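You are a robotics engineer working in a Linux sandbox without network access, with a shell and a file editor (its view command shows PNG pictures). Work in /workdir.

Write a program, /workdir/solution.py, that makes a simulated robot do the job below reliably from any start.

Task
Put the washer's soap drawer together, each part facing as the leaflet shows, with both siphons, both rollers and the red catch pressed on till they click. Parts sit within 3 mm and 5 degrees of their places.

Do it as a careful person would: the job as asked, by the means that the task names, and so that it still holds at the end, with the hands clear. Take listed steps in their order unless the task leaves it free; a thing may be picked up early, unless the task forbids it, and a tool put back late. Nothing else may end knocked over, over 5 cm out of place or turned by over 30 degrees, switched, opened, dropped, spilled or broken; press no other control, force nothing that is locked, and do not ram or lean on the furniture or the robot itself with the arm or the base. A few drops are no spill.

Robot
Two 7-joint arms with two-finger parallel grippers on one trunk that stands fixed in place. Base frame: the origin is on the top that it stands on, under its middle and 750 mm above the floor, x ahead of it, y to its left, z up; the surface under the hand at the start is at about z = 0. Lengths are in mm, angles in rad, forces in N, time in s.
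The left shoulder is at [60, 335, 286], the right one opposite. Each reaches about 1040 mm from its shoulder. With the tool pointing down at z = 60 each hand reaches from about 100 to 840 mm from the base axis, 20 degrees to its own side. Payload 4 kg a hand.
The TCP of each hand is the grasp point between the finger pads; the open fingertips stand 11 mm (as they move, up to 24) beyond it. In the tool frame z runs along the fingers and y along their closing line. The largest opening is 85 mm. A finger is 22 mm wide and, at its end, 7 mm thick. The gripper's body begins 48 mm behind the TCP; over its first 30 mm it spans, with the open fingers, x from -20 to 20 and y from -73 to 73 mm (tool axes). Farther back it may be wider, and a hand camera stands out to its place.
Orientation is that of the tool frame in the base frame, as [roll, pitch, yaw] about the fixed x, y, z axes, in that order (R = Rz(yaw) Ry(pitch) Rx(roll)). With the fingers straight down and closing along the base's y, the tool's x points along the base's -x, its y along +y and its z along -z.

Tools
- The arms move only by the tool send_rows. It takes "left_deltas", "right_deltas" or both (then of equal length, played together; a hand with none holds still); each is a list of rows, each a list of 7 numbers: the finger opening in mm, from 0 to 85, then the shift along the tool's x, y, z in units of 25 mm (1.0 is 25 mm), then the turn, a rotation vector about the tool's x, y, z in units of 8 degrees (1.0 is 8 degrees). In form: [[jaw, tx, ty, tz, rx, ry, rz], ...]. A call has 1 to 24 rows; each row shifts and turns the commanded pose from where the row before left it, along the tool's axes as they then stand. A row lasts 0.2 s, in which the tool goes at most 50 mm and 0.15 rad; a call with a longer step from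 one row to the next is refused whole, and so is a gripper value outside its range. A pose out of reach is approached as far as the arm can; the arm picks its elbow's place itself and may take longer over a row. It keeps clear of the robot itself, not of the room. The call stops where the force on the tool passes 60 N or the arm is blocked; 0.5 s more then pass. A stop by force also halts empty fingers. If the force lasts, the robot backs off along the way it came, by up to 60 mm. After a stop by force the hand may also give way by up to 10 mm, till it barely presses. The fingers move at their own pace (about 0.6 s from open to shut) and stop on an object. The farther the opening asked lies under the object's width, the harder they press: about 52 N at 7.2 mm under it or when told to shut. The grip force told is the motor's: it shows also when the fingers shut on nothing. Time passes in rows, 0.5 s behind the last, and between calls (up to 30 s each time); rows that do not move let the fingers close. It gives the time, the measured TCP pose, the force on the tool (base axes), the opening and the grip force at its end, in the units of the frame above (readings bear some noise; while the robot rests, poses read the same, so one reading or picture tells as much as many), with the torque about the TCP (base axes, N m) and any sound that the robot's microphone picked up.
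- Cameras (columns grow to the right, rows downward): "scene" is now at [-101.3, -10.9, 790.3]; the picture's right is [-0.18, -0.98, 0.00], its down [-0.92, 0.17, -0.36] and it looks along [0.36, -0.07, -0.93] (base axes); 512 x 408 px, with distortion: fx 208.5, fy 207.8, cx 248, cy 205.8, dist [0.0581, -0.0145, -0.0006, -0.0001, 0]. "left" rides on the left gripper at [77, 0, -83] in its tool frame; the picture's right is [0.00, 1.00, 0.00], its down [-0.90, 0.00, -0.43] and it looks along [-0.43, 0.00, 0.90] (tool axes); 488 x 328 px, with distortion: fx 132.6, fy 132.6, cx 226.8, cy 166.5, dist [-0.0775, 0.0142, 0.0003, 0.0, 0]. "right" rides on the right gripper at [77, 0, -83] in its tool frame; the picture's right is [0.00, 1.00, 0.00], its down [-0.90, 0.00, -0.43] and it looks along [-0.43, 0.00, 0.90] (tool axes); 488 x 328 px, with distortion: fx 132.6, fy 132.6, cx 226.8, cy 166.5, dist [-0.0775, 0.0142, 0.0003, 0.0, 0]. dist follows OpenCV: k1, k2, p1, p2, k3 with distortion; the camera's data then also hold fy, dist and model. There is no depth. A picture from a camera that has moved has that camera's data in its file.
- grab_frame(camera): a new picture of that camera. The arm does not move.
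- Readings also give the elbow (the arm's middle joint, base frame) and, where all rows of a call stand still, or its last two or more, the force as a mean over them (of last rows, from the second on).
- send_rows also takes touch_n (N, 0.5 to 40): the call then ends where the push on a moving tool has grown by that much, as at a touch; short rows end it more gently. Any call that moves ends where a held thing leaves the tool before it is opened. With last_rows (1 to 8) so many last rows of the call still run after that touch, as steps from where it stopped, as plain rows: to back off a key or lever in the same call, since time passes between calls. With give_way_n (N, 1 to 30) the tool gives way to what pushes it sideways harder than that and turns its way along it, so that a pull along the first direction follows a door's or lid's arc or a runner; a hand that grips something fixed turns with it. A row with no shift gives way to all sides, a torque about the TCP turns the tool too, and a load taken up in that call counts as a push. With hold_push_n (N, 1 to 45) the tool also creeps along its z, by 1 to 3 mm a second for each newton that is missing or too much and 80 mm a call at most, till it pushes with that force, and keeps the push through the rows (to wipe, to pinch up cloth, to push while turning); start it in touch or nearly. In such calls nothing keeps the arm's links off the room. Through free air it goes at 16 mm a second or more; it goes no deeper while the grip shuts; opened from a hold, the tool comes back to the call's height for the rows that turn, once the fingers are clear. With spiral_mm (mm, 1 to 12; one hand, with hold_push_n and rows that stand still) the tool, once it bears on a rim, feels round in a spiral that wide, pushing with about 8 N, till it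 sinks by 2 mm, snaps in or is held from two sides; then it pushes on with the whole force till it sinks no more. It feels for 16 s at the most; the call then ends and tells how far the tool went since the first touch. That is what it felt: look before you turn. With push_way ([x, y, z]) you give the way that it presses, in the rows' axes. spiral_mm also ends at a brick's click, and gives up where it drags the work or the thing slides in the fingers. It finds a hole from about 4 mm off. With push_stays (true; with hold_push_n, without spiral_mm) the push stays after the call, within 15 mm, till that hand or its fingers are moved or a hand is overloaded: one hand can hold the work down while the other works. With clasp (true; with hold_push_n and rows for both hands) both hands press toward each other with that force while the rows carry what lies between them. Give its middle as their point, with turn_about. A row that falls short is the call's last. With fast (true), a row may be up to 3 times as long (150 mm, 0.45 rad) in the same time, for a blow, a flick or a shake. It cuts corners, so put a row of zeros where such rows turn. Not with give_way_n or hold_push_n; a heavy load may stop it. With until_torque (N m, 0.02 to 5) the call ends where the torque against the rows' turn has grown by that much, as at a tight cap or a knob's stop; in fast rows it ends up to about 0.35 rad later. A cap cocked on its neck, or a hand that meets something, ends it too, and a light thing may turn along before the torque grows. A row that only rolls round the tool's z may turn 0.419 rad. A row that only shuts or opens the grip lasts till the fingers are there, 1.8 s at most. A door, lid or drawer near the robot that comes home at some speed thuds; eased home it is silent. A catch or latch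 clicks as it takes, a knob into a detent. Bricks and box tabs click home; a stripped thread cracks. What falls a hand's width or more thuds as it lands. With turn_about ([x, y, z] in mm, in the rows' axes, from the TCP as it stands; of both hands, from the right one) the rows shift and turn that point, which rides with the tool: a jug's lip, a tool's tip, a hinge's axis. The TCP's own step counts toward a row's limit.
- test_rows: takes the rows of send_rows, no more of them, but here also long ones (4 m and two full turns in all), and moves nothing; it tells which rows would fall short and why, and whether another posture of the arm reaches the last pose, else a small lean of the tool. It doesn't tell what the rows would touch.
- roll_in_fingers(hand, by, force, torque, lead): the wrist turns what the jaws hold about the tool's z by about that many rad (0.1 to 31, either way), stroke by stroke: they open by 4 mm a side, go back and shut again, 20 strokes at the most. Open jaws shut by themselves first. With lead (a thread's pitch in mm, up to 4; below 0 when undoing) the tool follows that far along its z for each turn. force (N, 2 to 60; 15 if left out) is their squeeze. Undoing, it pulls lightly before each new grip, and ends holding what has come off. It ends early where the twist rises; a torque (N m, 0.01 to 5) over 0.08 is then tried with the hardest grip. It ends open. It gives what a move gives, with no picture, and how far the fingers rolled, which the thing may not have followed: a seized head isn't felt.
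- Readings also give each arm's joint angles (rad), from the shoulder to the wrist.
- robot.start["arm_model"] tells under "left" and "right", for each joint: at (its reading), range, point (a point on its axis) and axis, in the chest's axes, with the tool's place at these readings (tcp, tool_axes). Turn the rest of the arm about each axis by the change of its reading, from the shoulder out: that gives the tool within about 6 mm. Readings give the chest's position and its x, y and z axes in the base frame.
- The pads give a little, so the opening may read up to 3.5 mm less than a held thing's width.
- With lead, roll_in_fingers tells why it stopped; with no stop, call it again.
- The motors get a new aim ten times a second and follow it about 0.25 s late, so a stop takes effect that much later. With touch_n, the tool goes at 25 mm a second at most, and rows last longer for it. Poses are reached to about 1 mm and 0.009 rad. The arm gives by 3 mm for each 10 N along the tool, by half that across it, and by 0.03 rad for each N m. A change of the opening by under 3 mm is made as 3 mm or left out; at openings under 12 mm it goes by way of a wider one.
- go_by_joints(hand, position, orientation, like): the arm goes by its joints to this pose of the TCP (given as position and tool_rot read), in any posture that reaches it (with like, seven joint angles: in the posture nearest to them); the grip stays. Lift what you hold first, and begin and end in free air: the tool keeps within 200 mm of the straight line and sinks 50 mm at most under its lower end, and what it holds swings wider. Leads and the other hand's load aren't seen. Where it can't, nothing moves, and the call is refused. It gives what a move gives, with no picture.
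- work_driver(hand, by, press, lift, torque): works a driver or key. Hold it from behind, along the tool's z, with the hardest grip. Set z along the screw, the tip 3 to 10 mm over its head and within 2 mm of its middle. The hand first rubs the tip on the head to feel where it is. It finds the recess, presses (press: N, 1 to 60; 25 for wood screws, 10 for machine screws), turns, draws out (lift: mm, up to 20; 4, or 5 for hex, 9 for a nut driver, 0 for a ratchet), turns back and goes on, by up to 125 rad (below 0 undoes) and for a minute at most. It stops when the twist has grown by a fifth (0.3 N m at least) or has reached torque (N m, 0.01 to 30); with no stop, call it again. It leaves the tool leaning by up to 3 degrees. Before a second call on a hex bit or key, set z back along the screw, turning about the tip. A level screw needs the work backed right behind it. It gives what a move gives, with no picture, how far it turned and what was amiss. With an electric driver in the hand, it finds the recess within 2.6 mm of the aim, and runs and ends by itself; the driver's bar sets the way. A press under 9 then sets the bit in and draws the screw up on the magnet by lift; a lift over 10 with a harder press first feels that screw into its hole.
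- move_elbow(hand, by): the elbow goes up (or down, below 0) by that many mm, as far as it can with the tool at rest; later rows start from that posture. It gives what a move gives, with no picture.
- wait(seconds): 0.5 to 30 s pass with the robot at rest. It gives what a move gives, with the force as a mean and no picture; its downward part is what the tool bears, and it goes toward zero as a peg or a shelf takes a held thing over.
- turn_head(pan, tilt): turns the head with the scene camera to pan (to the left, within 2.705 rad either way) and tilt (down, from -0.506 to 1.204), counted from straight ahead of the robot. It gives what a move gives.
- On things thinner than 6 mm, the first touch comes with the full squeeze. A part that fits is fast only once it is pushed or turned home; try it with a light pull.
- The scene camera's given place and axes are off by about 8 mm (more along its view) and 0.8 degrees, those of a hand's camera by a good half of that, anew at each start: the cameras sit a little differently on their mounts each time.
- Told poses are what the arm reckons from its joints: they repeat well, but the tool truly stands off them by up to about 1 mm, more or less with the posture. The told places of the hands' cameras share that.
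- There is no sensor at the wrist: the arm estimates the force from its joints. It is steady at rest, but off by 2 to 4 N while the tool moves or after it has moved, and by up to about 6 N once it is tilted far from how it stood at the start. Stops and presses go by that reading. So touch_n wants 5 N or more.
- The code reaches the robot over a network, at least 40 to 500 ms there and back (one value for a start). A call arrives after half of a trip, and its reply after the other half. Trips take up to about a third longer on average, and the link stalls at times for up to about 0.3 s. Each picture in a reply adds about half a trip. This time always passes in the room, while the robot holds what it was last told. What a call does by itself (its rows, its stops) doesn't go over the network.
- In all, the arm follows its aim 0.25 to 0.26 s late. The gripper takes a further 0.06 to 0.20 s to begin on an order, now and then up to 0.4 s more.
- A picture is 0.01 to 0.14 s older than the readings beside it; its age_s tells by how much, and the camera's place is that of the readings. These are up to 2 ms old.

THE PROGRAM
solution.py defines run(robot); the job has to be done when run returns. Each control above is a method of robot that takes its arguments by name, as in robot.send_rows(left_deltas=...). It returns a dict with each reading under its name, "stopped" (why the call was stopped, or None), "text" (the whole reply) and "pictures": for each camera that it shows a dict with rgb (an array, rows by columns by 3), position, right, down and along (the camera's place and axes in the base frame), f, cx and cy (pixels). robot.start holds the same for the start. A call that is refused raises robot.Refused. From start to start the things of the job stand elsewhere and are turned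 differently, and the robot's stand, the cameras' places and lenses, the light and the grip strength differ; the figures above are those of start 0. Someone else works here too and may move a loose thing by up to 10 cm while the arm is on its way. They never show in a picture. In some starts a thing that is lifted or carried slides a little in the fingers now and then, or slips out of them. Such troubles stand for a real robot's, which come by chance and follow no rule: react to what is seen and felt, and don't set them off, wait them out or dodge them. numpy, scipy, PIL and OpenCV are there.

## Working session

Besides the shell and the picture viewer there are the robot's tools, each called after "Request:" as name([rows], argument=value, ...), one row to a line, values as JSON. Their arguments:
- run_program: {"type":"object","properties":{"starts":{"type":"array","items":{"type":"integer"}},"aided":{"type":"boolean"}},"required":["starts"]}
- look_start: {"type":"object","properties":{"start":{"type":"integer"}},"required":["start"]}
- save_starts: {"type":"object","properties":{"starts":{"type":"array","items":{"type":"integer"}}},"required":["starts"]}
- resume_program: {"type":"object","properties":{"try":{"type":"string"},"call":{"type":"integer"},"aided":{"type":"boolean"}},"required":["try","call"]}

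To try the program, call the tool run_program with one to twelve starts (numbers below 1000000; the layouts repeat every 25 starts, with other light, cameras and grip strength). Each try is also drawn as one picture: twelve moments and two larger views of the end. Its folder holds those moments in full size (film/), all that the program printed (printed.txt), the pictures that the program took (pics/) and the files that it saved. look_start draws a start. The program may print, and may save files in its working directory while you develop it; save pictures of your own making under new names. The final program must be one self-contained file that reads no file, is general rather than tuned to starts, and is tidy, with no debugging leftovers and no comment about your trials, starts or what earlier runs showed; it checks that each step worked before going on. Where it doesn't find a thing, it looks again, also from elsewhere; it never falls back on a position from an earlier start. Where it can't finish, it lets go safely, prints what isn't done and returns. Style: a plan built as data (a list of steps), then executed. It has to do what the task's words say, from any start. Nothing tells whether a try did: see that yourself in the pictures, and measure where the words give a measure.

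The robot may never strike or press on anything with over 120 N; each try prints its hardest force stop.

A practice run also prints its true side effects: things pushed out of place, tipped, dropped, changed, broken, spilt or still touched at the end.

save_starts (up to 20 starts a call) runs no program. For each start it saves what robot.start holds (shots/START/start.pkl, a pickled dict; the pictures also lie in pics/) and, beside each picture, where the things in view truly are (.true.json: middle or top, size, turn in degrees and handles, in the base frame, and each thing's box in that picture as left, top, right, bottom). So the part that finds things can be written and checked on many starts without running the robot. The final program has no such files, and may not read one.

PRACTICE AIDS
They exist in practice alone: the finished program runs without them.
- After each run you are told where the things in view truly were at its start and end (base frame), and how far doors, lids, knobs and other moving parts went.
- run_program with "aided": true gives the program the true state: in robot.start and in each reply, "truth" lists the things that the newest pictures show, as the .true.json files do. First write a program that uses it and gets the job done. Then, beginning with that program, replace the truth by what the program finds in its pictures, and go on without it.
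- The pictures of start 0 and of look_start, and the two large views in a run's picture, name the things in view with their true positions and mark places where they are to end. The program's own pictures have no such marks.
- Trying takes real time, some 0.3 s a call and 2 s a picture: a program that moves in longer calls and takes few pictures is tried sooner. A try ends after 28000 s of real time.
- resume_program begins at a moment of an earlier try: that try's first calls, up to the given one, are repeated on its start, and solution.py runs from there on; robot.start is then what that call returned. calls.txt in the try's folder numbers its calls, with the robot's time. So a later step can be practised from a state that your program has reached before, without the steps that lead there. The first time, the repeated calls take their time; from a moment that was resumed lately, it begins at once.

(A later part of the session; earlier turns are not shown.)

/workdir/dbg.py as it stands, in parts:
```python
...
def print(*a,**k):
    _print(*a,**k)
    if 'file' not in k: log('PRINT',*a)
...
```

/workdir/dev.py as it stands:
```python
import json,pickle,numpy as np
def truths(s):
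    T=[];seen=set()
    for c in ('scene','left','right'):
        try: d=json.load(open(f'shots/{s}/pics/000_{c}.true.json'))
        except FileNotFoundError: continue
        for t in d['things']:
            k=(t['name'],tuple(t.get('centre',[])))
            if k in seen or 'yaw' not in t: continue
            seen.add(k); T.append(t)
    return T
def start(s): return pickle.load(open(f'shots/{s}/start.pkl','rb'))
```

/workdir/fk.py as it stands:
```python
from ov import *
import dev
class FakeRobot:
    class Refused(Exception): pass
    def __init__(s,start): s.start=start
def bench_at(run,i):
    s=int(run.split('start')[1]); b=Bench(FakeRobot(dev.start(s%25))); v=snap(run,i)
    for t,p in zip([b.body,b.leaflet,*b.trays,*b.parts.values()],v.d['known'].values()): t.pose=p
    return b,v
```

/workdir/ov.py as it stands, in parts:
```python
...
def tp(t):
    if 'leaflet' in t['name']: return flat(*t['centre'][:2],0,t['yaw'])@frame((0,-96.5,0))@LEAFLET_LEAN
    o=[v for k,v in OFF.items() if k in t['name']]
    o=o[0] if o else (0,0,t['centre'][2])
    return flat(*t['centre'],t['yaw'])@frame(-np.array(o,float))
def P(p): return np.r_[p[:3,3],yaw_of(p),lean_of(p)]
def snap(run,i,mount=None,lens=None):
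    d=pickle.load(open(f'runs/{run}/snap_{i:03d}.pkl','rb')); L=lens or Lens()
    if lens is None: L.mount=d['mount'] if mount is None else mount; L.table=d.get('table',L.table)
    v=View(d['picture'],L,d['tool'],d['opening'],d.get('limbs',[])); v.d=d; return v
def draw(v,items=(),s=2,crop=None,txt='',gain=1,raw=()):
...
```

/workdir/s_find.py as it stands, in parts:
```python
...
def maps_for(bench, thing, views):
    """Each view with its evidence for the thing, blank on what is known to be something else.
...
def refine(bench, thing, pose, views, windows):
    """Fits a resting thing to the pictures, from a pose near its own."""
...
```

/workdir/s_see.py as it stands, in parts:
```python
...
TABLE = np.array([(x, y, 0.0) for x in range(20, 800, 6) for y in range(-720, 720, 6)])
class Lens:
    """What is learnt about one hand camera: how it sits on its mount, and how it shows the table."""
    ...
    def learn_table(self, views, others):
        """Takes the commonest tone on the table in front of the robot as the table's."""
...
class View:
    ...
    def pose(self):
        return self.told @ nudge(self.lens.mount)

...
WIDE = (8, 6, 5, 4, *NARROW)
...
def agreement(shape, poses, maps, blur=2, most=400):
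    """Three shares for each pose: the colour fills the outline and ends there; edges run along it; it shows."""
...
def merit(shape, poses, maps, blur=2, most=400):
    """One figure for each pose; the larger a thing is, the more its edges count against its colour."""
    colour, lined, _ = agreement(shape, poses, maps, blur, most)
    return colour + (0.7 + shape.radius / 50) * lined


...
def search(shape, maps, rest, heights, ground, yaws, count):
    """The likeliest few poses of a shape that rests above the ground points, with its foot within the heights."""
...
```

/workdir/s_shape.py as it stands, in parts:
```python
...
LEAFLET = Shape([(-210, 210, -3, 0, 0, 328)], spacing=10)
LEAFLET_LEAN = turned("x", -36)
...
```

Request:
run_program(starts=[23,46,51,52,54,57,59,60,63,64,67,70], aided=true)

```text
start 23: the program ran to its end; ended at 622 s after 308 calls; force stops 0; side effects: none; picture: runs/026_start23/film.png
truly, at the start (base frame, mm): soap drawer body middle [354.0, 222.0, 30.0], turned -92.0 degrees; softener cover middle [370.0, 552.0, 21.0], turned 33.0 degrees; bleach cover middle [343.0, 426.0, 22.0], turned -94.0 degrees; wide gate middle [440.0, 416.0, 42.0], turned -94.0 degrees; narrow gate middle [447.0, 508.0, 42.0], turned -94.0 degrees; drawer front panel middle [367.0, -174.0, 41.0], turned -1.0 degrees; softener siphon middle [253.0, 433.0, 24.0], turned -94.0 degrees; bleach siphon middle [260.0, 523.0, 24.0], turned -94.0 degrees; glide roller middle [309.0, -109.0, 11.0], turned -14.0 degrees; glide roller middle [364.0, -83.0, 11.0], turned -91.0 degrees; release catch middle [441.0, -85.0, 19.0], turned -91.0 degrees; soap drawer trim tray middle [368.0, -138.0, 6.0], turned -91.0 degrees; soap drawer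 insert tray middle [346.0, 471.0, 10.0], turned -94.0 degrees; soap drawer leaflet middle [625.0, 175.0, 133.0], turned -92.0 degrees
truly, at the end (base frame, mm): soap drawer body middle [354.0, 217.0, 30.0], turned -92.0 degrees; softener cover middle [404.0, 209.0, 62.0], turned -91.0 degrees; bleach cover middle [296.0, 212.0, 62.0], turned -92.0 degrees; wide gate middle [382.0, 272.0, 42.0], turned -92.0 degrees; narrow gate middle [328.0, 156.0, 42.0], turned 88.0 degrees; drawer front panel middle [218.0, 222.0, 38.0], turned -92.0 degrees; glide roller middle [475.0, 146.0, 53.0], turned 108.0 degrees; glide roller middle [479.0, 282.0, 53.0], turned 62.0 degrees; release catch middle [465.0, 214.0, 61.0], turned -91.0 degrees; soap drawer leaflet middle [625.0, 175.0, 133.0], turned -92.0 degrees; soap drawer insert tray middle [346.0, 471.0, 10.0], turned -94.0 degrees; soap drawer trim tray middle [368.0, -138.0, 6.0], turned -91.0 degrees; spray bottle trigger middle [500.0, -499.0, 97.0], turned to -0.0 degrees (shut 0.0, open 20.0)
truly, parts that move: spray bottle trigger turns from 0 (shut) to 20 (open) degrees: -0 at the start, -0 to -0 on the way, -0 at the end
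done
TRUTH OK []
sim 621s real 1052s

start 46: the program ran to its end; ended at 766 s after 323 calls; force stops 0; side effects: none; picture: runs/026_start46/film.png
truly, at the start (base frame, mm): soap drawer body middle [362.0, 218.0, 30.0], turned 78.0 degrees; softener cover middle [338.0, 560.0, 19.0], turned -100.0 degrees; bleach cover middle [382.0, 423.0, 22.0], turned 26.0 degrees; wide gate middle [460.0, 403.0, 42.0], turned -90.0 degrees; narrow gate middle [460.0, 495.0, 42.0], turned -90.0 degrees; drawer front panel middle [368.0, -196.0, 41.0], turned -12.0 degrees; softener siphon middle [272.0, 405.0, 24.0], turned -90.0 degrees; bleach siphon middle [272.0, 495.0, 24.0], turned -90.0 degrees; glide roller middle [287.0, -113.0, 11.0], turned 65.0 degrees; glide roller middle [382.0, -107.0, 11.0], turned -102.0 degrees; release catch middle [457.0, -123.0, 19.0], turned -102.0 degrees; soap drawer trim tray middle [375.0, -162.0, 6.0], turned -102.0 degrees; soap drawer leaflet middle [635.0, 150.0, 133.0], turned -90.0 degrees; soap drawer insert tray middle [362.0, 450.0, 10.0], turned -90.0 degrees
truly, at the end (base frame, mm): soap drawer body middle [371.0, 226.0, 30.0], turned 76.0 degrees; softener cover middle [324.0, 244.0, 62.0], turned 76.0 degrees; bleach cover middle [430.0, 218.0, 62.0], turned 76.0 degrees; wide gate middle [333.0, 179.0, 42.0], turned 76.0 degrees; narrow gate middle [409.0, 279.0, 42.0], turned -104.0 degrees; drawer front panel middle [504.0, 193.0, 38.0], turned 76.0 degrees; glide roller middle [268.0, 321.0, 53.0], turned -26.0 degrees; glide roller middle [236.0, 189.0, 53.0], turned 78.0 degrees; release catch middle [264.0, 252.0, 61.0], turned 77.0 degrees; soap drawer leaflet middle [641.0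, 148.0, 133.0], turned -91.0 degrees; soap drawer insert tray middle [362.0, 450.0, 10.0], turned -90.0 degrees; spray bottle trigger middle [500.0, -499.0, 97.0], turned to -0.0 degrees (shut 0.0, open 20.0); soap drawer trim tray middle [375.0, -162.0, 6.0], turned -102.0 degrees
truly, parts that move: spray bottle trigger turns from 0 (shut) to 20 (open) degrees: -0 at the start, -0 to -0 on the way, -0 at the end
done
TRUTH OK []
sim 763s real 1239s

start 51: the program ran to its end; ended at 615 s after 340 calls; force stops 0; side effects: none; picture: runs/026_start51/film.png
truly, at the start (base frame, mm): soap drawer body middle [308.0, -125.0, 30.0], turned 164.0 degrees; softener cover middle [307.0, 274.0, 22.0], turned 171.0 degrees; bleach cover middle [234.0, 170.0, 21.0], turned 80.0 degrees; wide gate middle [417.0, 190.0, 42.0], turned -100.0 degrees; narrow gate middle [433.0, 280.0, 42.0], turned -100.0 degrees; drawer front panel middle [334.0, -446.0, 41.0], turned 5.0 degrees; softener siphon middle [232.0, 225.0, 24.0], turned -100.0 degrees; bleach siphon middle [248.0, 313.0, 24.0], turned -100.0 degrees; glide roller middle [265.0, -403.0, 11.0], turned 27.0 degrees; glide roller middle [322.0, -356.0, 11.0], turned -85.0 degrees; release catch middle [399.0, -350.0, 19.0], turned -85.0 degrees; soap drawer trim tray middle [331.0, -410.0, 6.0], turned -85.0 degrees; soap drawer leaflet middle [589.0, -59.0, 133.0], turned -90.0 degrees; soap drawer insert tray middle [328.0, 253.0, 10.0], turned -100.0 degrees
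truly, at the end (base frame, mm): soap drawer body middle [301.0, -129.0, 30.0], turned 165.0 degrees; softener cover middle [282.0, -175.0, 62.0], turned 165.0 degrees; bleach cover middle [309.0, -71.0, 62.0], turned 165.0 degrees; wide gate middle [347.0, -169.0, 42.0], turned 165.0 degrees; narrow gate middle [249.0, -89.0, 42.0], turned 165.0 degrees; drawer front panel middle [337.0, 3.0, 38.0], turned 165.0 degrees; bleach siphon middle [310.0, -71.0, 28.0], turned -95.0 degrees; glide roller middle [203.0, -230.0, 53.0], turned 32.0 degrees; glide roller middle [334.0, -265.0, 53.0], turned 0.0 degrees; release catch middle [272.0, -235.0, 61.0], turned 165.0 degrees; soap drawer leaflet middle [589.0, -59.0, 133.0], turned -90.0 degrees; soap drawer trim tray middle [331.0, -410.0, 6.0], turned -85.0 degrees; soap drawer insert tray middle [327.0, 254.0, 10.0], turned -101.0 degrees
truly, parts that move: spray bottle trigger turns from 0 (shut) to 20 (open) degrees: -0 at the start, -0 to -0 on the way, -0 at the end
done
TRUTH OK []
sim 614s real 1116s

start 52: the program ran to its end; ended at 820 s after 398 calls; force stops 0; side effects: none; picture: runs/026_start52/film.png
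truly, at the start (base frame, mm): soap drawer body middle [294.0, -194.0, 30.0], turned -169.0 degrees; softener cover middle [306.0, 140.0, 22.0], turned 89.0 degrees; bleach cover middle [431.0, 166.0, 18.0], turned -171.0 degrees; wide gate middle [403.0, 58.0, 42.0], turned -82.0 degrees; narrow gate middle [390.0, 149.0, 42.0], turned -82.0 degrees; drawer front panel middle [328.0, -554.0, 41.0], turned -5.0 degrees; softener siphon middle [217.0, 32.0, 24.0], turned -82.0 degrees; bleach siphon middle [204.0, 121.0, 24.0], turned -82.0 degrees; glide roller middle [256.0, -458.0, 11.0], turned -95.0 degrees; glide roller middle [331.0, -464.0, 11.0], turned -95.0 degrees; release catch middle [407.0, -470.0, 19.0], turned -95.0 degrees; soap drawer leaflet middle [585.0, -200.0, 133.0], turned -90.0 degrees; soap drawer trim tray middle [331.0, -519.0, 6.0], turned -95.0 degrees; soap drawer insert tray middle [300.0, 90.0, 10.0], turned -82.0 degrees; spray bottle trigger middle [450.0, -848.0, 97.0], turned to -0.0 degrees (shut 0.0, open 20.0)
truly, at the end (base frame, mm): soap drawer body middle [293.0, -198.0, 30.0], turned -167.0 degrees; softener cover middle [297.0, -249.0, 62.0], turned -167.0 degrees; bleach cover middle [274.0, -143.0, 62.0], turned -167.0 degrees; wide gate middle [352.0, -212.0, 42.0], turned 13.0 degrees; narrow gate middle [227.0, -188.0, 42.0], turned -167.0 degrees; drawer front panel middle [263.0, -64.0, 38.0], turned -167.0 degrees; glide roller middle [253.0, -333.0, 53.0], turned 164.0 degrees; release catch middle [317.0, -306.0, 61.0], turned -167.0 degrees; soap drawer leaflet middle [591.0, -200.0, 133.0], turned -91.0 degrees; soap drawer insert tray middle [299.0, 90.0, 10.0], turned -82.0 degrees; soap drawer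 trim tray middle [331.0, -518.0, 6.0], turned -95.0 degrees
truly, parts that move: spray bottle trigger turns from 0 (shut) to 20 (open) degrees: -0 at the start, -0 to -0 on the way, -0 at the end
bleach cover: it doesn't go in
wide gate: it has slipped out of the fingers
done
TRUTH OK []
sim 819s real 1333s

start 54: the program ran to its end; ended at 721 s after 335 calls; force stops 0; side effects: none; picture: runs/026_start54/film.png
truly, at the start (base frame, mm): soap drawer body middle [282.0, -136.0, 30.0], turned -92.0 degrees; softener cover middle [309.0, 269.0, 22.0], turned -105.0 degrees; bleach cover middle [298.0, 176.0, 22.0], turned -13.0 degrees; wide gate middle [379.0, 155.0, 42.0], turned -105.0 degrees; narrow gate middle [403.0, 244.0, 42.0], turned -105.0 degrees; drawer front panel middle [307.0, -413.0, 41.0], turned -5.0 degrees; softener siphon middle [198.0, 206.0, 24.0], turned -105.0 degrees; bleach siphon middle [222.0, 293.0, 24.0], turned -105.0 degrees; glide roller middle [285.0, -543.0, 7.0], turned 160.0 degrees; glide roller middle [310.0, -322.0, 11.0], turned -95.0 degrees; release catch middle [386.0, -329.0, 19.0], turned -95.0 degrees; soap drawer leaflet middle [575.0, -101.0, 133.0], turned -89.0 degrees; soap drawer insert tray middle [297.0, 226.0, 10.0], turned -105.0 degrees; soap drawer trim tray middle [310.0, -377.0, 6.0], turned -95.0 degrees
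truly, at the end (base frame, mm): soap drawer body middle [284.0, -141.0, 30.0], turned -92.0 degrees; softener cover middle [333.0, -149.0, 62.0], turned -91.0 degrees; bleach cover middle [226.0, -146.0, 62.0], turned -92.0 degrees; wide gate middle [312.0, -87.0, 42.0], turned 88.0 degrees; narrow gate middle [258.0, -202.0, 42.0], turned 88.0 degrees; drawer front panel middle [147.0, -136.0, 38.0], turned -92.0 degrees; glide roller middle [405.0, -212.0, 53.0], turned -109.0 degrees; glide roller middle [409.0, -76.0, 53.0], turned -176.0 degrees; release catch middle [394.0, -144.0, 61.0], turned -92.0 degrees; soap drawer leaflet middle [575.0, -101.0, 133.0], turned -89.0 degrees; soap drawer trim tray middle [310.0, -377.0, 6.0], turned -95.0 degrees; soap drawer insert tray middle [297.0, 226.0, 10.0], turned -105.0 degrees
truly, parts that move: spray bottle trigger turns from 0 (shut) to 20 (open) degrees: -0 at the start, -0 to -0 on the way, -0 at the end
done
TRUTH OK []
sim 719s real 1182s

start 57: the program ran to its end; ended at 756 s after 338 calls; force stops 0; side effects: none; picture: runs/026_start57/film.png
truly, at the start (base frame, mm): soap drawer body middle [323.0, -171.0, 30.0], turned 5.0 degrees; softener cover middle [348.0, 260.0, 20.0], turned 110.0 degrees; bleach cover middle [304.0, 141.0, 22.0], turned -160.0 degrees; wide gate middle [427.0, 110.0, 42.0], turned -89.0 degrees; narrow gate middle [425.0, 202.0, 42.0], turned -89.0 degrees; drawer front panel middle [317.0, -550.0, 41.0], turned -21.0 degrees; softener siphon middle [239.0, 108.0, 24.0], turned -89.0 degrees; bleach siphon middle [237.0, 198.0, 24.0], turned -89.0 degrees; glide roller middle [260.0, -409.0, 11.0], turned 39.0 degrees; glide roller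 middle [345.0, -464.0, 11.0], turned -111.0 degrees; release catch middle [417.0, -491.0, 19.0], turned -111.0 degrees; spray bottle trigger middle [450.0, -799.0, 97.0], turned to -0.0 degrees (shut 0.0, open 20.0); soap drawer leaflet middle [585.0, -150.0, 133.0], turned -90.0 degrees; soap drawer trim tray middle [330.0, -517.0, 6.0], turned -111.0 degrees; spray bottle middle [450.0, -835.0, 7.0], turned -90.0 degrees; plastic pitcher middle [350.0, -994.0, -28.0], turned -100.0 degrees
truly, at the end (base frame, mm): soap drawer body middle [323.0, -169.0, 30.0], turned 4.0 degrees; softener cover middle [327.0, -119.0, 62.0], turned 4.0 degrees; bleach cover middle [334.0, -227.0, 62.0], turned 4.0 degrees; wide gate middle [267.0, -145.0, 42.0], turned 4.0 degrees; narrow gate middle [385.0, -189.0, 42.0], turned -176.0 degrees; drawer front panel middle [332.0, -305.0, 38.0], turned 4.0 degrees; glide roller middle [383.0, -41.0, 53.0], turned -160.0 degrees; glide roller middle [247.0, -50.0, 53.0], turned -88.0 degrees; release catch middle [316.0, -58.0, 61.0], turned 3.0 degrees; soap drawer leaflet middle [585.0, -150.0, 133.0], turned -90.0 degrees; soap drawer insert tray middle [328.0, 154.0, 10.0], turned -88.0 degrees; soap drawer trim tray middle [330.0, -517.0, 6.0], turned -111.0 degrees
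truly, parts that move: spray bottle trigger turns from 0 (shut) to 20 (open) degrees: -0 at the start, -0 to -0 on the way, -0 at the end
right roller: it isn't where it was seen
done
TRUTH OK []
sim 754s real 1339s

start 59: the program ran to its end; ended at 641 s after 312 calls; force stops 0; side effects: none; picture: runs/026_start59/film.png
truly, at the start (base frame, mm): soap drawer body middle [347.0, -133.0, 30.0], turned 114.0 degrees; softener cover middle [321.0, 225.0, 22.0], turned 177.0 degrees; bleach cover middle [247.0, 63.0, 21.0], turned -92.0 degrees; wide gate middle [436.0, 96.0, 42.0], turned -95.0 degrees; narrow gate middle [443.0, 188.0, 42.0], turned -95.0 degrees; drawer front panel middle [359.0, -464.0, 41.0], turned 1.0 degrees; softener siphon middle [248.0, 113.0, 24.0], turned -95.0 degrees; bleach siphon middle [256.0, 203.0, 24.0], turned -95.0 degrees; glide roller middle [294.0, -513.0, 11.0], turned 43.0 degrees; glide roller middle [353.0, -373.0, 11.0], turned -89.0 degrees; release catch middle [430.0, -372.0, 19.0], turned -89.0 degrees; soap drawer trim tray middle [359.0, -428.0, 6.0], turned -89.0 degrees; soap drawer leaflet middle [635.0, -150.0, 133.0], turned -90.0 degrees; soap drawer insert tray middle [342.0, 151.0, 10.0], turned -95.0 degrees; spray bottle trigger middle [500.0, -799.0, 97.0], turned to -0.0 degrees (shut 0.0, open 20.0)
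truly, at the end (base frame, mm): soap drawer body middle [349.0, -129.0, 30.0], turned 115.0 degrees; softener cover middle [300.0, -144.0, 62.0], turned 115.0 degrees; bleach cover middle [399.0, -98.0, 62.0], turned 115.0 degrees; wide gate middle [348.0, -190.0, 42.0], turned 115.0 degrees; narrow gate middle [345.0, -63.0, 42.0], turned 115.0 degrees; drawer front panel middle [473.0, -71.0, 38.0], turned 115.0 degrees; glide roller middle [208.0, -119.0, 53.0], turned 162.0 degrees; glide roller middle [266.0, -242.0, 53.0], turned -46.0 degrees; release catch middle [248.0, -175.0, 61.0], turned 115.0 degrees; soap drawer leaflet middle [635.0, -150.0, 133.0], turned -90.0 degrees; soap drawer insert tray middle [341.0, 154.0, 10.0], turned -97.0 degrees; soap drawer trim tray middle [359.0, -428.0, 6.0], turned -89.0 degrees
truly, parts that move: spray bottle trigger turns from 0 (shut) to 20 (open) degrees: -0 at the start, -0 to -0 on the way, -0 at the end
done
TRUTH OK []
sim 639s real 1124s

start 60: the program ran to its end; ended at 698 s after 330 calls; force stops 0; side effects: none; picture: runs/026_start60/film.png
truly, at the start (base frame, mm): soap drawer body middle [317.0, -140.0, 30.0], turned 78.0 degrees; softener cover middle [332.0, 305.0, 22.0], turned 132.0 degrees; bleach cover middle [295.0, 193.0, 22.0], turned -108.0 degrees; wide gate middle [387.0, 160.0, 42.0], turned -108.0 degrees; narrow gate middle [416.0, 247.0, 42.0], turned -108.0 degrees; drawer front panel middle [313.0, -504.0, 41.0], turned -13.0 degrees; softener siphon middle [209.0, 221.0, 24.0], turned -108.0 degrees; bleach siphon middle [238.0, 307.0, 24.0], turned -108.0 degrees; glide roller middle [329.0, -415.0, 11.0], turned -103.0 degrees; release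 catch middle [404.0, -433.0, 19.0], turned -103.0 degrees; soap drawer leaflet middle [585.0, -100.0, 133.0], turned -90.0 degrees; soap drawer trim tray middle [321.0, -470.0, 6.0], turned -103.0 degrees; soap drawer insert tray middle [309.0, 236.0, 10.0], turned -108.0 degrees
truly, at the end (base frame, mm): soap drawer body middle [319.0, -131.0, 30.0], turned 79.0 degrees; softener cover middle [271.0, -115.0, 62.0], turned 79.0 degrees; bleach cover middle [378.0, -136.0, 62.0], turned 79.0 degrees; wide gate middle [283.0, -180.0, 42.0], turned 79.0 degrees; narrow gate middle [354.0, -76.0, 42.0], turned -101.0 degrees; drawer front panel middle [453.0, -157.0, 38.0], turned 79.0 degrees; glide roller middle [211.0, -41.0, 53.0], turned 168.0 degrees; glide roller middle [185.0, -174.0, 53.0], turned 137.0 degrees; release catch middle [210.0, -110.0, 61.0], turned 79.0 degrees; soap drawer leaflet middle [587.0, -101.0, 133.0], turned -90.0 degrees; soap drawer insert tray middle [307.0, 236.0, 10.0], turned -108.0 degrees; soap drawer trim tray middle [321.0, -471.0, 6.0], turned -104.0 degrees
truly, parts that move: spray bottle trigger turns from 0 (shut) to 20 (open) degrees: -0 at the start, -0 to -0 on the way, -0 at the end
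softener cover: it doesn't go in
done
TRUTH OK []
sim 696s real 1193s

start 63: the program ran to its end; ended at 718 s after 338 calls; force stops 0; side effects: none; picture: runs/026_start63/film.png
truly, at the start (base frame, mm): soap drawer body middle [326.0, -138.0, 30.0], turned -11.0 degrees; softener cover middle [109.0, 150.0, 21.0], turned 27.0 degrees; bleach cover middle [207.0, 62.0, 22.0], turned -44.0 degrees; wide gate middle [277.0, 130.0, 42.0], turned -44.0 degrees; narrow gate middle [212.0, 195.0, 42.0], turned -44.0 degrees; drawer front panel middle [662.0, -386.0, 41.0], turned 48.0 degrees; softener siphon middle [144.0, -3.0, 24.0], turned -44.0 degrees; bleach siphon middle [80.0, 60.0, 24.0], turned -44.0 degrees; glide roller middle [554.0, -421.0, 11.0], turned -86.0 degrees; glide roller middle [591.0, -329.0, 11.0], turned -42.0 degrees; release catch middle [643.0, -272.0, 19.0], turned -42.0 degrees; soap drawer leaflet middle [555.0, 60.0, 133.0], turned -45.0 degrees; soap drawer insert tray middle [175.0, 93.0, 10.0], turned -44.0 degrees; soap drawer trim tray middle [635.0, -362.0, 6.0], turned -42.0 degrees
truly, at the end (base frame, mm): soap drawer body middle [332.0, -138.0, 30.0], turned -12.0 degrees; softener cover middle [349.0, -91.0, 62.0], turned -12.0 degrees; bleach cover middle [327.0, -196.0, 62.0], turned -13.0 degrees; wide gate middle [284.0, -101.0, 42.0], turned -12.0 degrees; narrow gate middle [387.0, -174.0, 42.0], turned -12.0 degrees; drawer front panel middle [303.0, -272.0, 38.0], turned -12.0 degrees; glide roller middle [425.0, -33.0, 53.0], turned 158.0 degrees; glide roller middle [292.0, -3.0, 53.0], turned -146.0 degrees; release catch middle [356.0, -30.0, 61.0], turned -12.0 degrees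; soap drawer leaflet middle [555.0, 60.0, 133.0], turned -45.0 degrees; soap drawer insert tray middle [176.0, 94.0, 10.0], turned -44.0 degrees; soap drawer trim tray middle [635.0, -362.0, 6.0], turned -42.0 degrees; water filter base middle [198.0, -170.0, -196.0], turned -45.0 degrees
truly, parts that move: spray bottle trigger turns from 0 (shut) to 20 (open) degrees: -0 at the start, -0 to -0 on the way, -0 at the end
wide gate: the right arm is blocked: the other one can't make way
narrow gate: the right arm is blocked: the other one can't make way
left roller: it isn't where it was seen
done
TRUTH OK []
sim 716s real 1265s

start 64: the program ran to its end; ended at 677 s after 331 calls; force stops 0; side effects: none; picture: runs/026_start64/film.png
truly, at the start (base frame, mm): soap drawer body middle [259.0, -122.0, 30.0], turned 148.0 degrees; softener cover middle [302.0, 233.0, 21.0], turned -65.0 degrees; bleach cover middle [272.0, 114.0, 21.0], turned -141.0 degrees; wide gate middle [376.0, 162.0, 42.0], turned -94.0 degrees; narrow gate middle [382.0, 254.0, 42.0], turned -94.0 degrees; drawer front panel middle [273.0, -460.0, 41.0], turned 2.0 degrees; softener siphon middle [189.0, 175.0, 24.0], turned -94.0 degrees; bleach siphon middle [194.0, 265.0, 24.0], turned -94.0 degrees; glide roller middle [191.0, -416.0, 11.0], turned -82.0 degrees; glide roller middle [265.0, -370.0, 11.0], turned -88.0 degrees; release catch middle [342.0, -367.0, 19.0], turned -88.0 degrees; soap drawer leaflet middle [532.0, -163.0, 133.0], turned -90.0 degrees; soap drawer trim tray middle [272.0, -424.0, 6.0], turned -88.0 degrees; spray bottle trigger middle [400.0, -749.0, 97.0], turned to -0.0 degrees (shut 0.0, open 20.0); soap drawer insert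 tray middle [281.0, 215.0, 10.0], turned -94.0 degrees
truly, at the end (base frame, mm): soap drawer body middle [260.0, -119.0, 30.0], turned 150.0 degrees; softener cover middle [229.0, -159.0, 62.0], turned 150.0 degrees; bleach cover middle [282.0, -65.0, 62.0], turned 150.0 degrees; wide gate middle [294.0, -169.0, 42.0], turned 150.0 degrees; narrow gate middle [219.0, -68.0, 42.0], turned -30.0 degrees; drawer front panel middle [329.0, -1.0, 38.0], turned 150.0 degrees; glide roller middle [139.0, -191.0, 53.0], turned -73.0 degrees; glide roller middle [256.0, -259.0, 53.0], turned -109.0 degrees; release catch middle [204.0, -215.0, 61.0], turned 149.0 degrees; soap drawer leaflet middle [532.0, -163.0, 133.0], turned -90.0 degrees; soap drawer insert tray middle [282.0, 214.0, 10.0], turned -93.0 degrees; soap drawer trim tray middle [272.0, -424.0, 6.0], turned -88.0 degrees
truly, parts that move: spray bottle trigger turns from 0 (shut) to 20 (open) degrees: -0 at the start, -0 to -0 on the way, -0 at the end
done
TRUTH OK []
sim 675s real 1221s

start 67: the program ran to its end; ended at 56 s after 14 calls; force stops 0; side effects: none; picture: runs/026_start67/film.png
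truly, at the start (base frame, mm): soap drawer body middle [310.0, -152.0, 30.0], turned 177.0 degrees; softener cover middle [297.0, 249.0, 19.0], turned 101.0 degrees; bleach cover middle [301.0, 175.0, 20.0], turned -68.0 degrees; wide gate middle [420.0, 138.0, 42.0], turned -78.0 degrees; narrow gate middle [401.0, 228.0, 42.0], turned -78.0 degrees; drawer front panel middle [308.0, -464.0, 41.0], turned -8.0 degrees; softener siphon middle [235.0, 101.0, 24.0], turned -78.0 degrees; bleach siphon middle [217.0, 189.0, 24.0], turned -78.0 degrees; glide roller middle [254.0, -366.0, 11.0], turned -60.0 degrees; glide roller middle [315.0, -373.0, 11.0], turned -98.0 degrees; release catch middle [392.0, -384.0, 19.0], turned -98.0 degrees; soap drawer leaflet middle [580.0, -68.0, 133.0], turned -90.0 degrees; soap drawer trim tray middle [313.0, -428.0, 6.0], turned -98.0 degrees; spray bottle trigger middle [450.0, -749.0, 97.0], turned to -0.0 degrees (shut 0.0, open 20.0); soap drawer insert tray middle [314.0, 164.0, 10.0], turned -78.0 degrees
truly, at the end (base frame, mm): soap drawer body middle [310.0, -152.0, 30.0], turned 177.0 degrees; softener cover middle [297.0, 249.0, 19.0], turned 101.0 degrees; bleach cover middle [301.0, 175.0, 20.0], turned -68.0 degrees; wide gate middle [420.0, 138.0, 42.0], turned -78.0 degrees; narrow gate middle [401.0, 228.0, 42.0], turned -78.0 degrees; drawer front panel middle [308.0, -464.0, 41.0], turned -8.0 degrees; softener siphon middle [235.0, 101.0, 24.0], turned -78.0 degrees; bleach siphon middle [217.0, 189.0, 24.0], turned -78.0 degrees; glide roller middle [254.0, -366.0, 11.0], turned -60.0 degrees; glide roller middle [315.0, -373.0, 11.0], turned -98.0 degrees; release catch middle [392.0, -384.0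, 19.0], turned -98.0 degrees; soap drawer leaflet middle [580.0, -68.0, 133.0], turned -90.0 degrees; soap drawer trim tray middle [313.0, -428.0, 6.0], turned -98.0 degrees; soap drawer insert tray middle [314.0, 164.0, 10.0], turned -78.0 degrees
truly, parts that move: spray bottle trigger turns from 0 (shut) to 20 (open) degrees: -0 at the start, -0 to -0 on the way, -0 at the end
the left camera doesn't make out the drawer body
not done: softener siphon, bleach siphon, softener cover, bleach cover, wide gate, narrow gate, left roller, right roller, release catch, front panel
TRUTH BAD ['softener siphon', 'bleach siphon', 'softener cover', 'bleach cover', 'wide gate', 'narrow gate', 'left roller', 'right roller', 'release catch', 'front panel']
sim 52s real 65s

start 70: the program ran to its end; ended at 774 s after 333 calls; force stops 0; side effects: none; picture: runs/026_start70/film.png
truly, at the start (base frame, mm): soap drawer body middle [353.0, -35.0, 30.0], turned 174.0 degrees; softener cover middle [367.0, 354.0, 22.0], turned -94.0 degrees; bleach cover middle [353.0, 244.0, 22.0], turned 37.0 degrees; wide gate middle [458.0, 255.0, 42.0], turned -94.0 degrees; narrow gate middle [465.0, 347.0, 42.0], turned -94.0 degrees; drawer front panel middle [381.0, -438.0, 41.0], turned 1.0 degrees; softener siphon middle [271.0, 270.0, 24.0], turned -94.0 degrees; bleach siphon middle [277.0, 360.0, 24.0], turned -94.0 degrees; glide roller middle [282.0, -386.0, 11.0], turned -60.0 degrees; glide roller middle [375.0, -347.0, 11.0], turned -89.0 degrees; release catch middle [452.0, -346.0, 19.0], turned -89.0 degrees; soap drawer insert tray middle [364.0, 309.0, 10.0], turned -94.0 degrees; soap drawer leaflet middle [629.0, -88.0, 133.0], turned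 -90.0 degrees; soap drawer trim tray middle [380.0, -402.0, 6.0], turned -89.0 degrees
truly, at the end (base frame, mm): soap drawer body middle [360.0, -31.0, 30.0], turned 174.0 degrees; softener cover middle [348.0, -80.0, 62.0], turned 174.0 degrees; bleach cover middle [360.0, 27.0, 62.0], turned 174.0 degrees; wide gate middle [412.0, -63.0, 42.0], turned 174.0 degrees; narrow gate middle [302.0, -1.0, 42.0], turned -6.0 degrees; drawer front panel middle [375.0, 105.0, 38.0], turned 174.0 degrees; softener siphon middle [348.0, -80.0, 28.0], turned -123.0 degrees; bleach siphon middle [360.0, 27.0, 28.0], turned 159.0 degrees; glide roller middle [279.0, -146.0, 53.0], turned 70.0 degrees; glide roller middle [414.0, -161.0, 53.0], turned -112.0 degrees; release catch middle [348.0, -141.0, 61.0], turned 174.0 degrees; soap drawer leaflet middle [629.0, -88.0, 133.0], turned -90.0 degrees; soap drawer insert tray middle [364.0, 309.0, 10.0], turned -94.0 degrees; soap drawer trim tray middle [380.0, -402.0, 6.0], turned -89.0 degrees
truly, parts that move: spray bottle trigger turns from 0 (shut) to 20 (open) degrees: -0 at the start, -0 to -0 on the way, -0 at the end
done
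TRUTH OK []
sim 772s real 1344s
```

```bash
cd /workdir; cut -c1-220 runs/026_start67/log.txt | head -60; python sm.py 026 | cut -c1-230
```

```text
[0 c0] locate drawer body ok v[0, 1] sup 0.72 col 1.27 lin 0.66 shown 1.00 [ 305.3 -151.8    0.   177.2    0. ] err [ 4.7  4.1 -0.  -0.  -0.   0.2] tilt 0 <<<<
[0 c0] locate leaflet ok v[0, 1] sup 0.50 col 1.00 lin 0.47 shown 0.86 [676.2 -41.    0.   18.   36. ] err [-27.  155.9 113.2   0.  -63.5 108. ] tilt 0
[0 c0] >> calibrate left
[0 c0] >> look_round left
[0 c0] >> look_round
[6 c1]    rJ  at [ 304.2 -139.6  200.4] F [-0.7  0.1 -0.7] w 85.3 g 0.1 
[13 c3]    rJ  at [ 296.2 -158.9  200.1] F [-0.4 -0.2 -0.2] w 85.3 g 0.0 
[21 c5]    rJ  at [ 316.2 -156.7  200.1] F [-0.9 -0.2  0.1] w 85.3 g 0.1 
[21 c6] locate drawer body ok v[2, 3, 4] sup 0.49 col 1.14 lin 0.67 shown 1.00 [ 309.  -148.     0.   177.4    0. ] err [ 1.2  0.1 -0.   0.  -0.   0.4] tilt 0
[21 c6] >> look_round left
[21 c6] >> look_round
[37 c7]    rJ  at [ 307.8 -136.6  199.4] F [-0.3  0.   0. ] w 85.3 g 0.0 
[44 c9]    rJ  at [ 299.6 -155.1  199.9] F [-0.5  0.3 -0.8] w 85.3 g 0.0 
[52 c11]    rJ  at [ 319.9 -152.8  199.8] F [-1.2 -0.5 -0.1] w 85.3 g 0.2 
[52 c12] locate drawer body ok v[5, 6, 7] sup 0.50 col 1.13 lin 0.66 shown 1.00 [ 308.8 -148.3    0.   177.2    0. ] err [ 1.4  0.3  0.  -0.  -0.   0.2] tilt 0
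[52 c12] >> look_round left
[52 c12] PRINT the left camera doesn't make out the drawer body
[52 c12] PRINT not done: softener siphon, bleach siphon, softener cover, bleach cover, wide gate, narrow gate, left roller, right roller, release catch, front panel
[52 c14] FINAL softener siphon [  81.1 -299.    -4.     0.     0.   105.     0. ]
[52 c14] FINAL bleach siphon [ 103.7 -277.4   -4.     0.     0.   105.     0. ]
[52 c14] FINAL softener cover [  27. -450.  -43.    0.    0.  -76.   12.]
[52 c14] FINAL bleach cover [  19.1 -267.8  -42.     0.     0.   115.    10. ]
[52 c14] FINAL wide gate [ -40.2 -321.4    0.5    0.     0.   105.     0. ]
[52 c14] FINAL narrow gate [-132.5 -360.2    0.5    0.     0.   105.     0. ]
[52 c14] FINAL left roller [ 51.4  97.4 -42.    0.    0.   85.    0. ]
[52 c14] FINAL right roller [-23.3  93.6 -42.    0.    0.  123.    0. ]
[52 c14] FINAL release catch [-102.   109.1  -42.     0.     0.    85.     0. ]
[52 c14] FINAL front panel [-15.2 427.2   3.    0.    0.  175.    0. ]
[52 c14] PRINT TRUTH BAD ['softener siphon', 'bleach siphon', 'softener cover', 'bleach cover', 'wide gate', 'narrow gate', 'left roller', 'right roller', 'release catch', 'front panel']
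[52 c14] PRINT sim 52s real 65s
026_start23 ss:* bs:* sc: bc: wg: ng: lr:* rr:* rc:* fp:
026_start46 ss:* bs:S(-0.3,0.5,-24.9)* sc: bc: wg: ng: lr:S(-0.3,-0.5,-9.1)* rr:S(0.4,-0.7,-8.8)* rc:* fp:
026_start51 ss:* bs:* sc: bc: wg: ng: lr:* rr:* rc:* fp:
     [51 c17] locate tray ok v[7, 8, 9] sup 0.52 col 1.03 lin 0.68 shown 0.55 [324.3 244.7 0. 83. 0. ] err [ 8.8 -2.2 0. 0. -0. 3. ] tilt 0 <<<< 
     [524 c282] ~~MOVED release catch [399.0, -350.0, 19.0] -85.0 0 -> [417.0, 28.0, 15.0] -151.0 0 [0.0, 30.0] 
026_start52 ss:* bs:* sc: bc: bc: wg: wg: ng: lr:* rr:S(1.4,-1.0,-10.7)* rc:* fp:
     [111 c30] locate bleach cover NO v[4, 6, 8] sup 0.61 col 0.26 lin 0.40 shown 0.87 [ 424.1 166.7 8.4 -175.2 11.4] err [ 6.7 -1.8 0.4 2.6 -11.1 -4.2] tilt 19 
     [362 c154] PRINT bleach cover: it doesn't go in 
     [402 c188] lJ at [ 374.5 -172.1 187.2] F [ 0.1 -1.1 -3.3] w 0.0 g 34.7 ['stopped (left hand): the held thing left the tool; the commanded pose is now the measured one'] 
     [402 c188] PRINT wide gate: it has slipped out of the fingers 
     [419 c192] ~~MOVED wide gate [403.0, 58.0, 42.0] -82.0 0 -> [416.0, -101.0, 2.0] -110.0 90 [0.0, 4.0] x2
026_start54 ss:* bs:* sc: bc: wg: ng: lr:* rr:* rc:* fp:
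     [662 c304] ~~MOVED drawer front panel [307.0, -413.0, 41.0] -5.0 0 -> [241.0, -5.0, 37.0] 0.0 0 [0.0, 74.0] 
026_start57 ss:* bs:S(-0.5,-1.5,-0.1)* sc: bc: wg: ng: lr:S(1.5,-1.2,0.1)* rr:* rc:* fp:
     [314 c103] REFUSED Blocked('the right arm is blocked: it found no way there; nothing moved') x2
     [565 c243] confirm right roller NO v[65, 66, 67] sup 0.68 col 0.15 lin 0.30 shown 1.00 [ 259.3 -408.4 4. 161.3 0. ] err [31.3 41.1 0. -0. -0. -0. ] tilt 0 <<<< 
     [565 c243] PRINT right roller: it isn't where it was seen 
026_start59 ss:* bs:* sc: bc: wg: ng: lr:* rr:S(-0.2,-0.5,-8.5)* rc:* fp:
     [44 c17] locate tray ok v[7, 8, 9] sup 0.53 col 1.04 lin 0.65 shown 0.72 [341.5 144. 0. 87.1 0. ] err [7. 0.2 0. 0. 0. 2.1] tilt 0 <<<< 
     [113 c29] confirm tray ok v[4, 6, 8] sup 0.55 col 1.03 lin 0.50 shown 0.87 [342. 144.5 0. 87.2 0. ] err [6.5 0.5 0. 0. 0. 2.2] tilt 0 <<<< 
026_start60 ss:* bs:* sc: sc: bc: wg: ng: lr:* rr:* rc:S(2.3,-0.4,-12.7)* fp:
     [313 c111] PRINT softener cover: it doesn't go in 
026_start63 ss:S(-1.1,0.1,-24.6)* bs:S(2.1,-0.9,0.1)* sc: bc: wg: ng: lr:* rr:S(-0.9,-3.1,-8.7)* rc:S(0.6,-3.8,-12.4)* fp:
     [370 c153] PRINT wide gate: the right arm is blocked: the other one can't make way 
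     [406 c177] PRINT narrow gate: the right arm is blocked: the other one can't make way 
     [467 c211] confirm left roller NO v[58, 59, 60] sup 0.61 col 0.22 lin 0.45 shown 1.00 [ 593.4 -328.1 4. -142.4 0. ] err [-42.8 67.1 0. 0. 0. 0. ] tilt 0 <<<< 
     [467 c211] PRINT left roller: it isn't where it was seen 
026_start64 ss:S(2.3,1.3,0.1)* bs:* sc: bc: wg: ng: lr:* rr:S(-1.3,0.2,-9.1)* rc:* fp:
     [568 c272] ~~MOVED release catch [342.0, -367.0, 19.0] -88.0 0 -> [345.0, 65.0, 15.0] -30.0 0 [0.0, 30.0] 
026_start67 
     [52 c12] PRINT the left camera doesn't make out the drawer body 
     [52 c12] PRINT not done: softener siphon, bleach siphon, softener cover, bleach cover, wide gate, narrow gate, left roller, right roller, release catch, front panel 
     [52 c14] PRINT TRUTH BAD ['softener siphon', 'bleach siphon', 'softener cover', 'bleach cover', 'wide gate', 'narrow gate', 'left roller', 'right roller', 'release catch', 'front panel'] 
026_start70 ss:* bs:S(2.7,0.6,0.0)* sc: bc: wg: ng: lr:S(-1.0,-0.3,-9.2)* rr:* rc:* fp:S(0.8,-2.5,-1.1)
     [125 c30] locate narrow gate NO v[4, 6, 8] sup 0.49 col 0.69 lin 0.22 shown 0.85 [466. 347.4 4. 87.3 0. ] err [-0.4 0.9 -0.5 -0. 0. 1.3] tilt 0 
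     [435 c181] locate narrow gate NO v[51, 52, 53] sup 0.51 col 0.49 lin 0.37 shown 0.66 [ 468.2 360.2 4. -107.7 0. ] err [-13.4 2.2 -0.5 0. -0. -13.7] tilt 0 <<<< 
```

```bash
cd /workdir; cat > g3.py <<'EOF'
from fk import *
import ov
run='026_start67'
bench,v=bench_at(run,2); views=[snap(run,i) for i in (0,1)]
T=[t for t in views[0].d['truth'] if 'leaflet' in t['name']][0]
true=tp(T); false=bench.leaflet.pose
for w in views:
    L=Lens(); w.lens=L; L.learn_table([w],[]); print(L.table)
maps=maps_for(bench,bench.leaflet,views)
for p in (true,false):
    q,s=refine(bench,bench.leaflet,p,views,WIDE[1:]); print(P(q),s,[x[0] for x in agreement(LEAFLET,q[None],maps)],merit(LEAFLET,q[None],maps),merit(LEAFLET,p[None],maps))
ground=TABLE[np.abs(np.linalg.norm(TABLE - bench.body.pose[:3, 3], axis=1) - 310) < 120]
for p in search(LEAFLET,maps,LEAFLET_LEAN,(0,0),ground,(-160,-20),5): print(P(p),merit(LEAFLET,p[None],maps))
cv2.imwrite('o.png',np.hstack([draw(w,raw=[(LEAFLET,false)],s=2) for w in views])[:, :])
EOF
OMP_NUM_THREADS=1 python g3.py
```

```text
[ 0.11 -0.49  4.61]
[ 0.09 -0.43  4.4 ]
[479.81 -70.29   0.   -89.71  36.  ] 0.494949494949495 [np.float64(0.5823407586132145), np.float32(0.38188583), np.float32(0.7820599)] [2.88] [2.8]
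[675.87 -43.44   0.    17.29  36.  ] 0.4673913043478261 [np.float64(0.8077713972876556), np.float32(0.40971744), np.float32(0.8478621)] [3.28] [3.29]Traceback (most recent call last):
  File "/workdir/g3.py", line 12, in <module>
    ground=TABLE[np.abs(np.linalg.norm(TABLE - bench.body.pose[:3, 3], axis=1) - 310) < 120]
                                               ~~~~~~~~~~~~~~~^^^^^^^
TypeError: 'NoneType' object is not subscriptable
```

View /workdir/o.png

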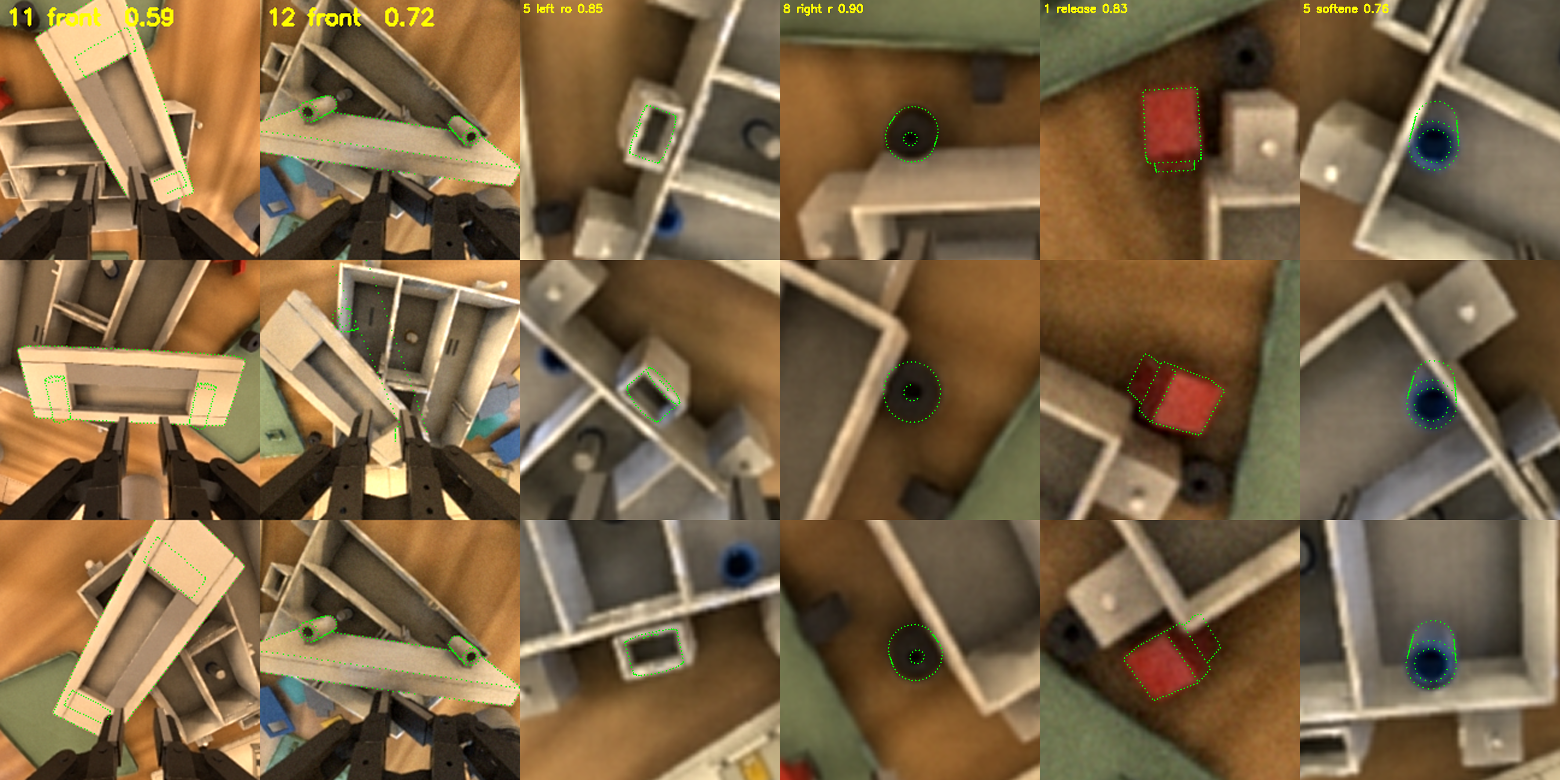

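```bash
cd /workdir; sed -i 's/^T=\[t for/bench.body.pose=flat(305.3,-151.8,0,177.2)\nT=[t for/' g3.py; sed -i 's/draw(w,raw=\[(LEAFLET,false)\],s=2)/draw(w,raw=[(LEAFLET,false)],s=1)/' g3.py; OMP_NUM_THREADS=1 python g3.py; cat d1.py
```

```text
[ 0.11 -0.49  4.61]
[ 0.09 -0.43  4.4 ]
[479.81 -70.29   0.   -89.71  36.  ] 0.494949494949495 [np.float64(0.5823407586132145), np.float32(0.38188583), np.float32(0.7820599)] [2.88] [2.8]
[675.87 -43.44   0.    17.29  36.  ] 0.4673913043478261 [np.float64(0.8077713972876556), np.float32(0.40971744), np.float32(0.8478621)] [3.28] [3.29]
[673.59 -43.48   0.    17.58  36.  ] [3.25]
[473.02 -72.84   0.   -90.22  36.  ] [2.93]
[483.31 -18.97   0.   -91.61  36.  ] [1.96]
[432.86  84.96   0.   -90.52  36.  ] [1.66]
[438.36 -12.94   0.   -76.87  36.  ] [1.48]
from ov import *
from dev import *
import sys
class R: pass
_c=convincing
def convincing(thing,pose,support,maps):
    ok=_c(thing,pose,support,maps); c,l,sh=(x[0] for x in agreement(thing.shape,pose[None],maps)); e=apart(tp(T[NM[thing.name]]),pose)
    print(f"| {thing.name[-4:]} {int(ok)} sup {support:.2f} col {c/sh:5.2f} lin {l/sh:.2f} sh {sh:.2f} err {np.linalg.norm(e[:3]):3.0f} {np.linalg.norm(e[3:]):3.0f}",end=' '); return ok
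import ov; ov.convincing=convincing
for s in range(int(sys.argv[1]),int(sys.argv[2])):
    r=R(); r.start=start(s); b=Bench(r); T={t['name']:t for t in truths(s)}; print(s,end=' ')
    V=[look(b,arm,r.start['pictures'][arm.name]) for arm in b.arms]
    for arm,v in zip(b.arms,V): arm.lens.learn_table([v],[])
    for th in (b.body,b.leaflet): locate(b,th,V)
    print(flush=True)
```

View /workdir/o.png

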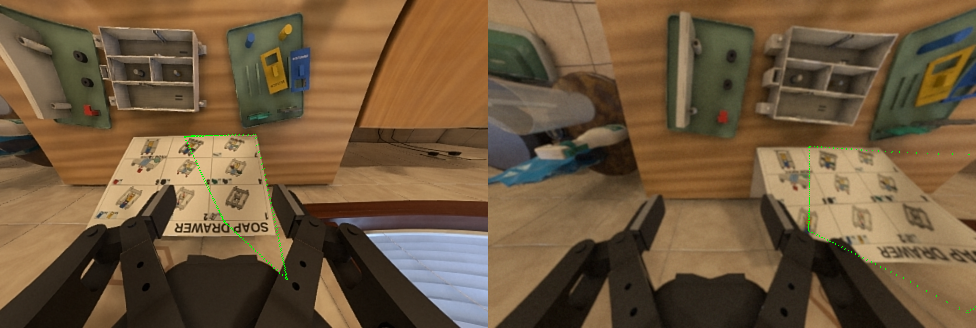

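Request:
save_starts(starts=[200,201,202,203,204,205,206,207,208,209,210,211,212,213,214,215,216,217,218,219])

```text
shots/200: start.pkl, pics/000_scene.true.json, pics/000_right.true.json, pics/000_left.true.json
shots/201: start.pkl, pics/000_scene.true.json, pics/000_right.true.json, pics/000_left.true.json
shots/202: start.pkl, pics/000_scene.true.json, pics/000_right.true.json, pics/000_left.true.json
shots/203: start.pkl, pics/000_scene.true.json, pics/000_right.true.json, pics/000_left.true.json
shots/204: start.pkl, pics/000_scene.true.json, pics/000_right.true.json, pics/000_left.true.json
shots/205: start.pkl, pics/000_scene.true.json, pics/000_right.true.json, pics/000_left.true.json
shots/206: start.pkl, pics/000_scene.true.json, pics/000_right.true.json, pics/000_left.true.json
shots/207: start.pkl, pics/000_scene.true.json, pics/000_right.true.json, pics/000_left.true.json
shots/208: start.pkl, pics/000_scene.true.json, pics/000_right.true.json, pics/000_left.true.json
shots/209: start.pkl, pics/000_scene.true.json, pics/000_right.true.json, pics/000_left.true.json
shots/210: start.pkl, pics/000_scene.true.json, pics/000_right.true.json, pics/000_left.true.json
shots/211: start.pkl, pics/000_scene.true.json, pics/000_right.true.json, pics/000_left.true.json
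shots/212: start.pkl, pics/000_scene.true.json, pics/000_right.true.json, pics/000_left.true.json
shots/213: start.pkl, pics/000_scene.true.json, pics/000_right.true.json, pics/000_left.true.json
shots/214: start.pkl, pics/000_scene.true.json, pics/000_right.true.json, pics/000_left.true.json
shots/215: start.pkl, pics/000_scene.true.json, pics/000_right.true.json, pics/000_left.true.json
shots/216: start.pkl, pics/000_scene.true.json, pics/000_right.true.json, pics/000_left.true.json
shots/217: start.pkl, pics/000_scene.true.json, pics/000_right.true.json, pics/000_left.true.json
shots/218: start.pkl, pics/000_scene.true.json, pics/000_right.true.json, pics/000_left.true.json
shots/219: start.pkl, pics/000_scene.true.json, pics/000_right.true.json, pics/000_left.true.json
```

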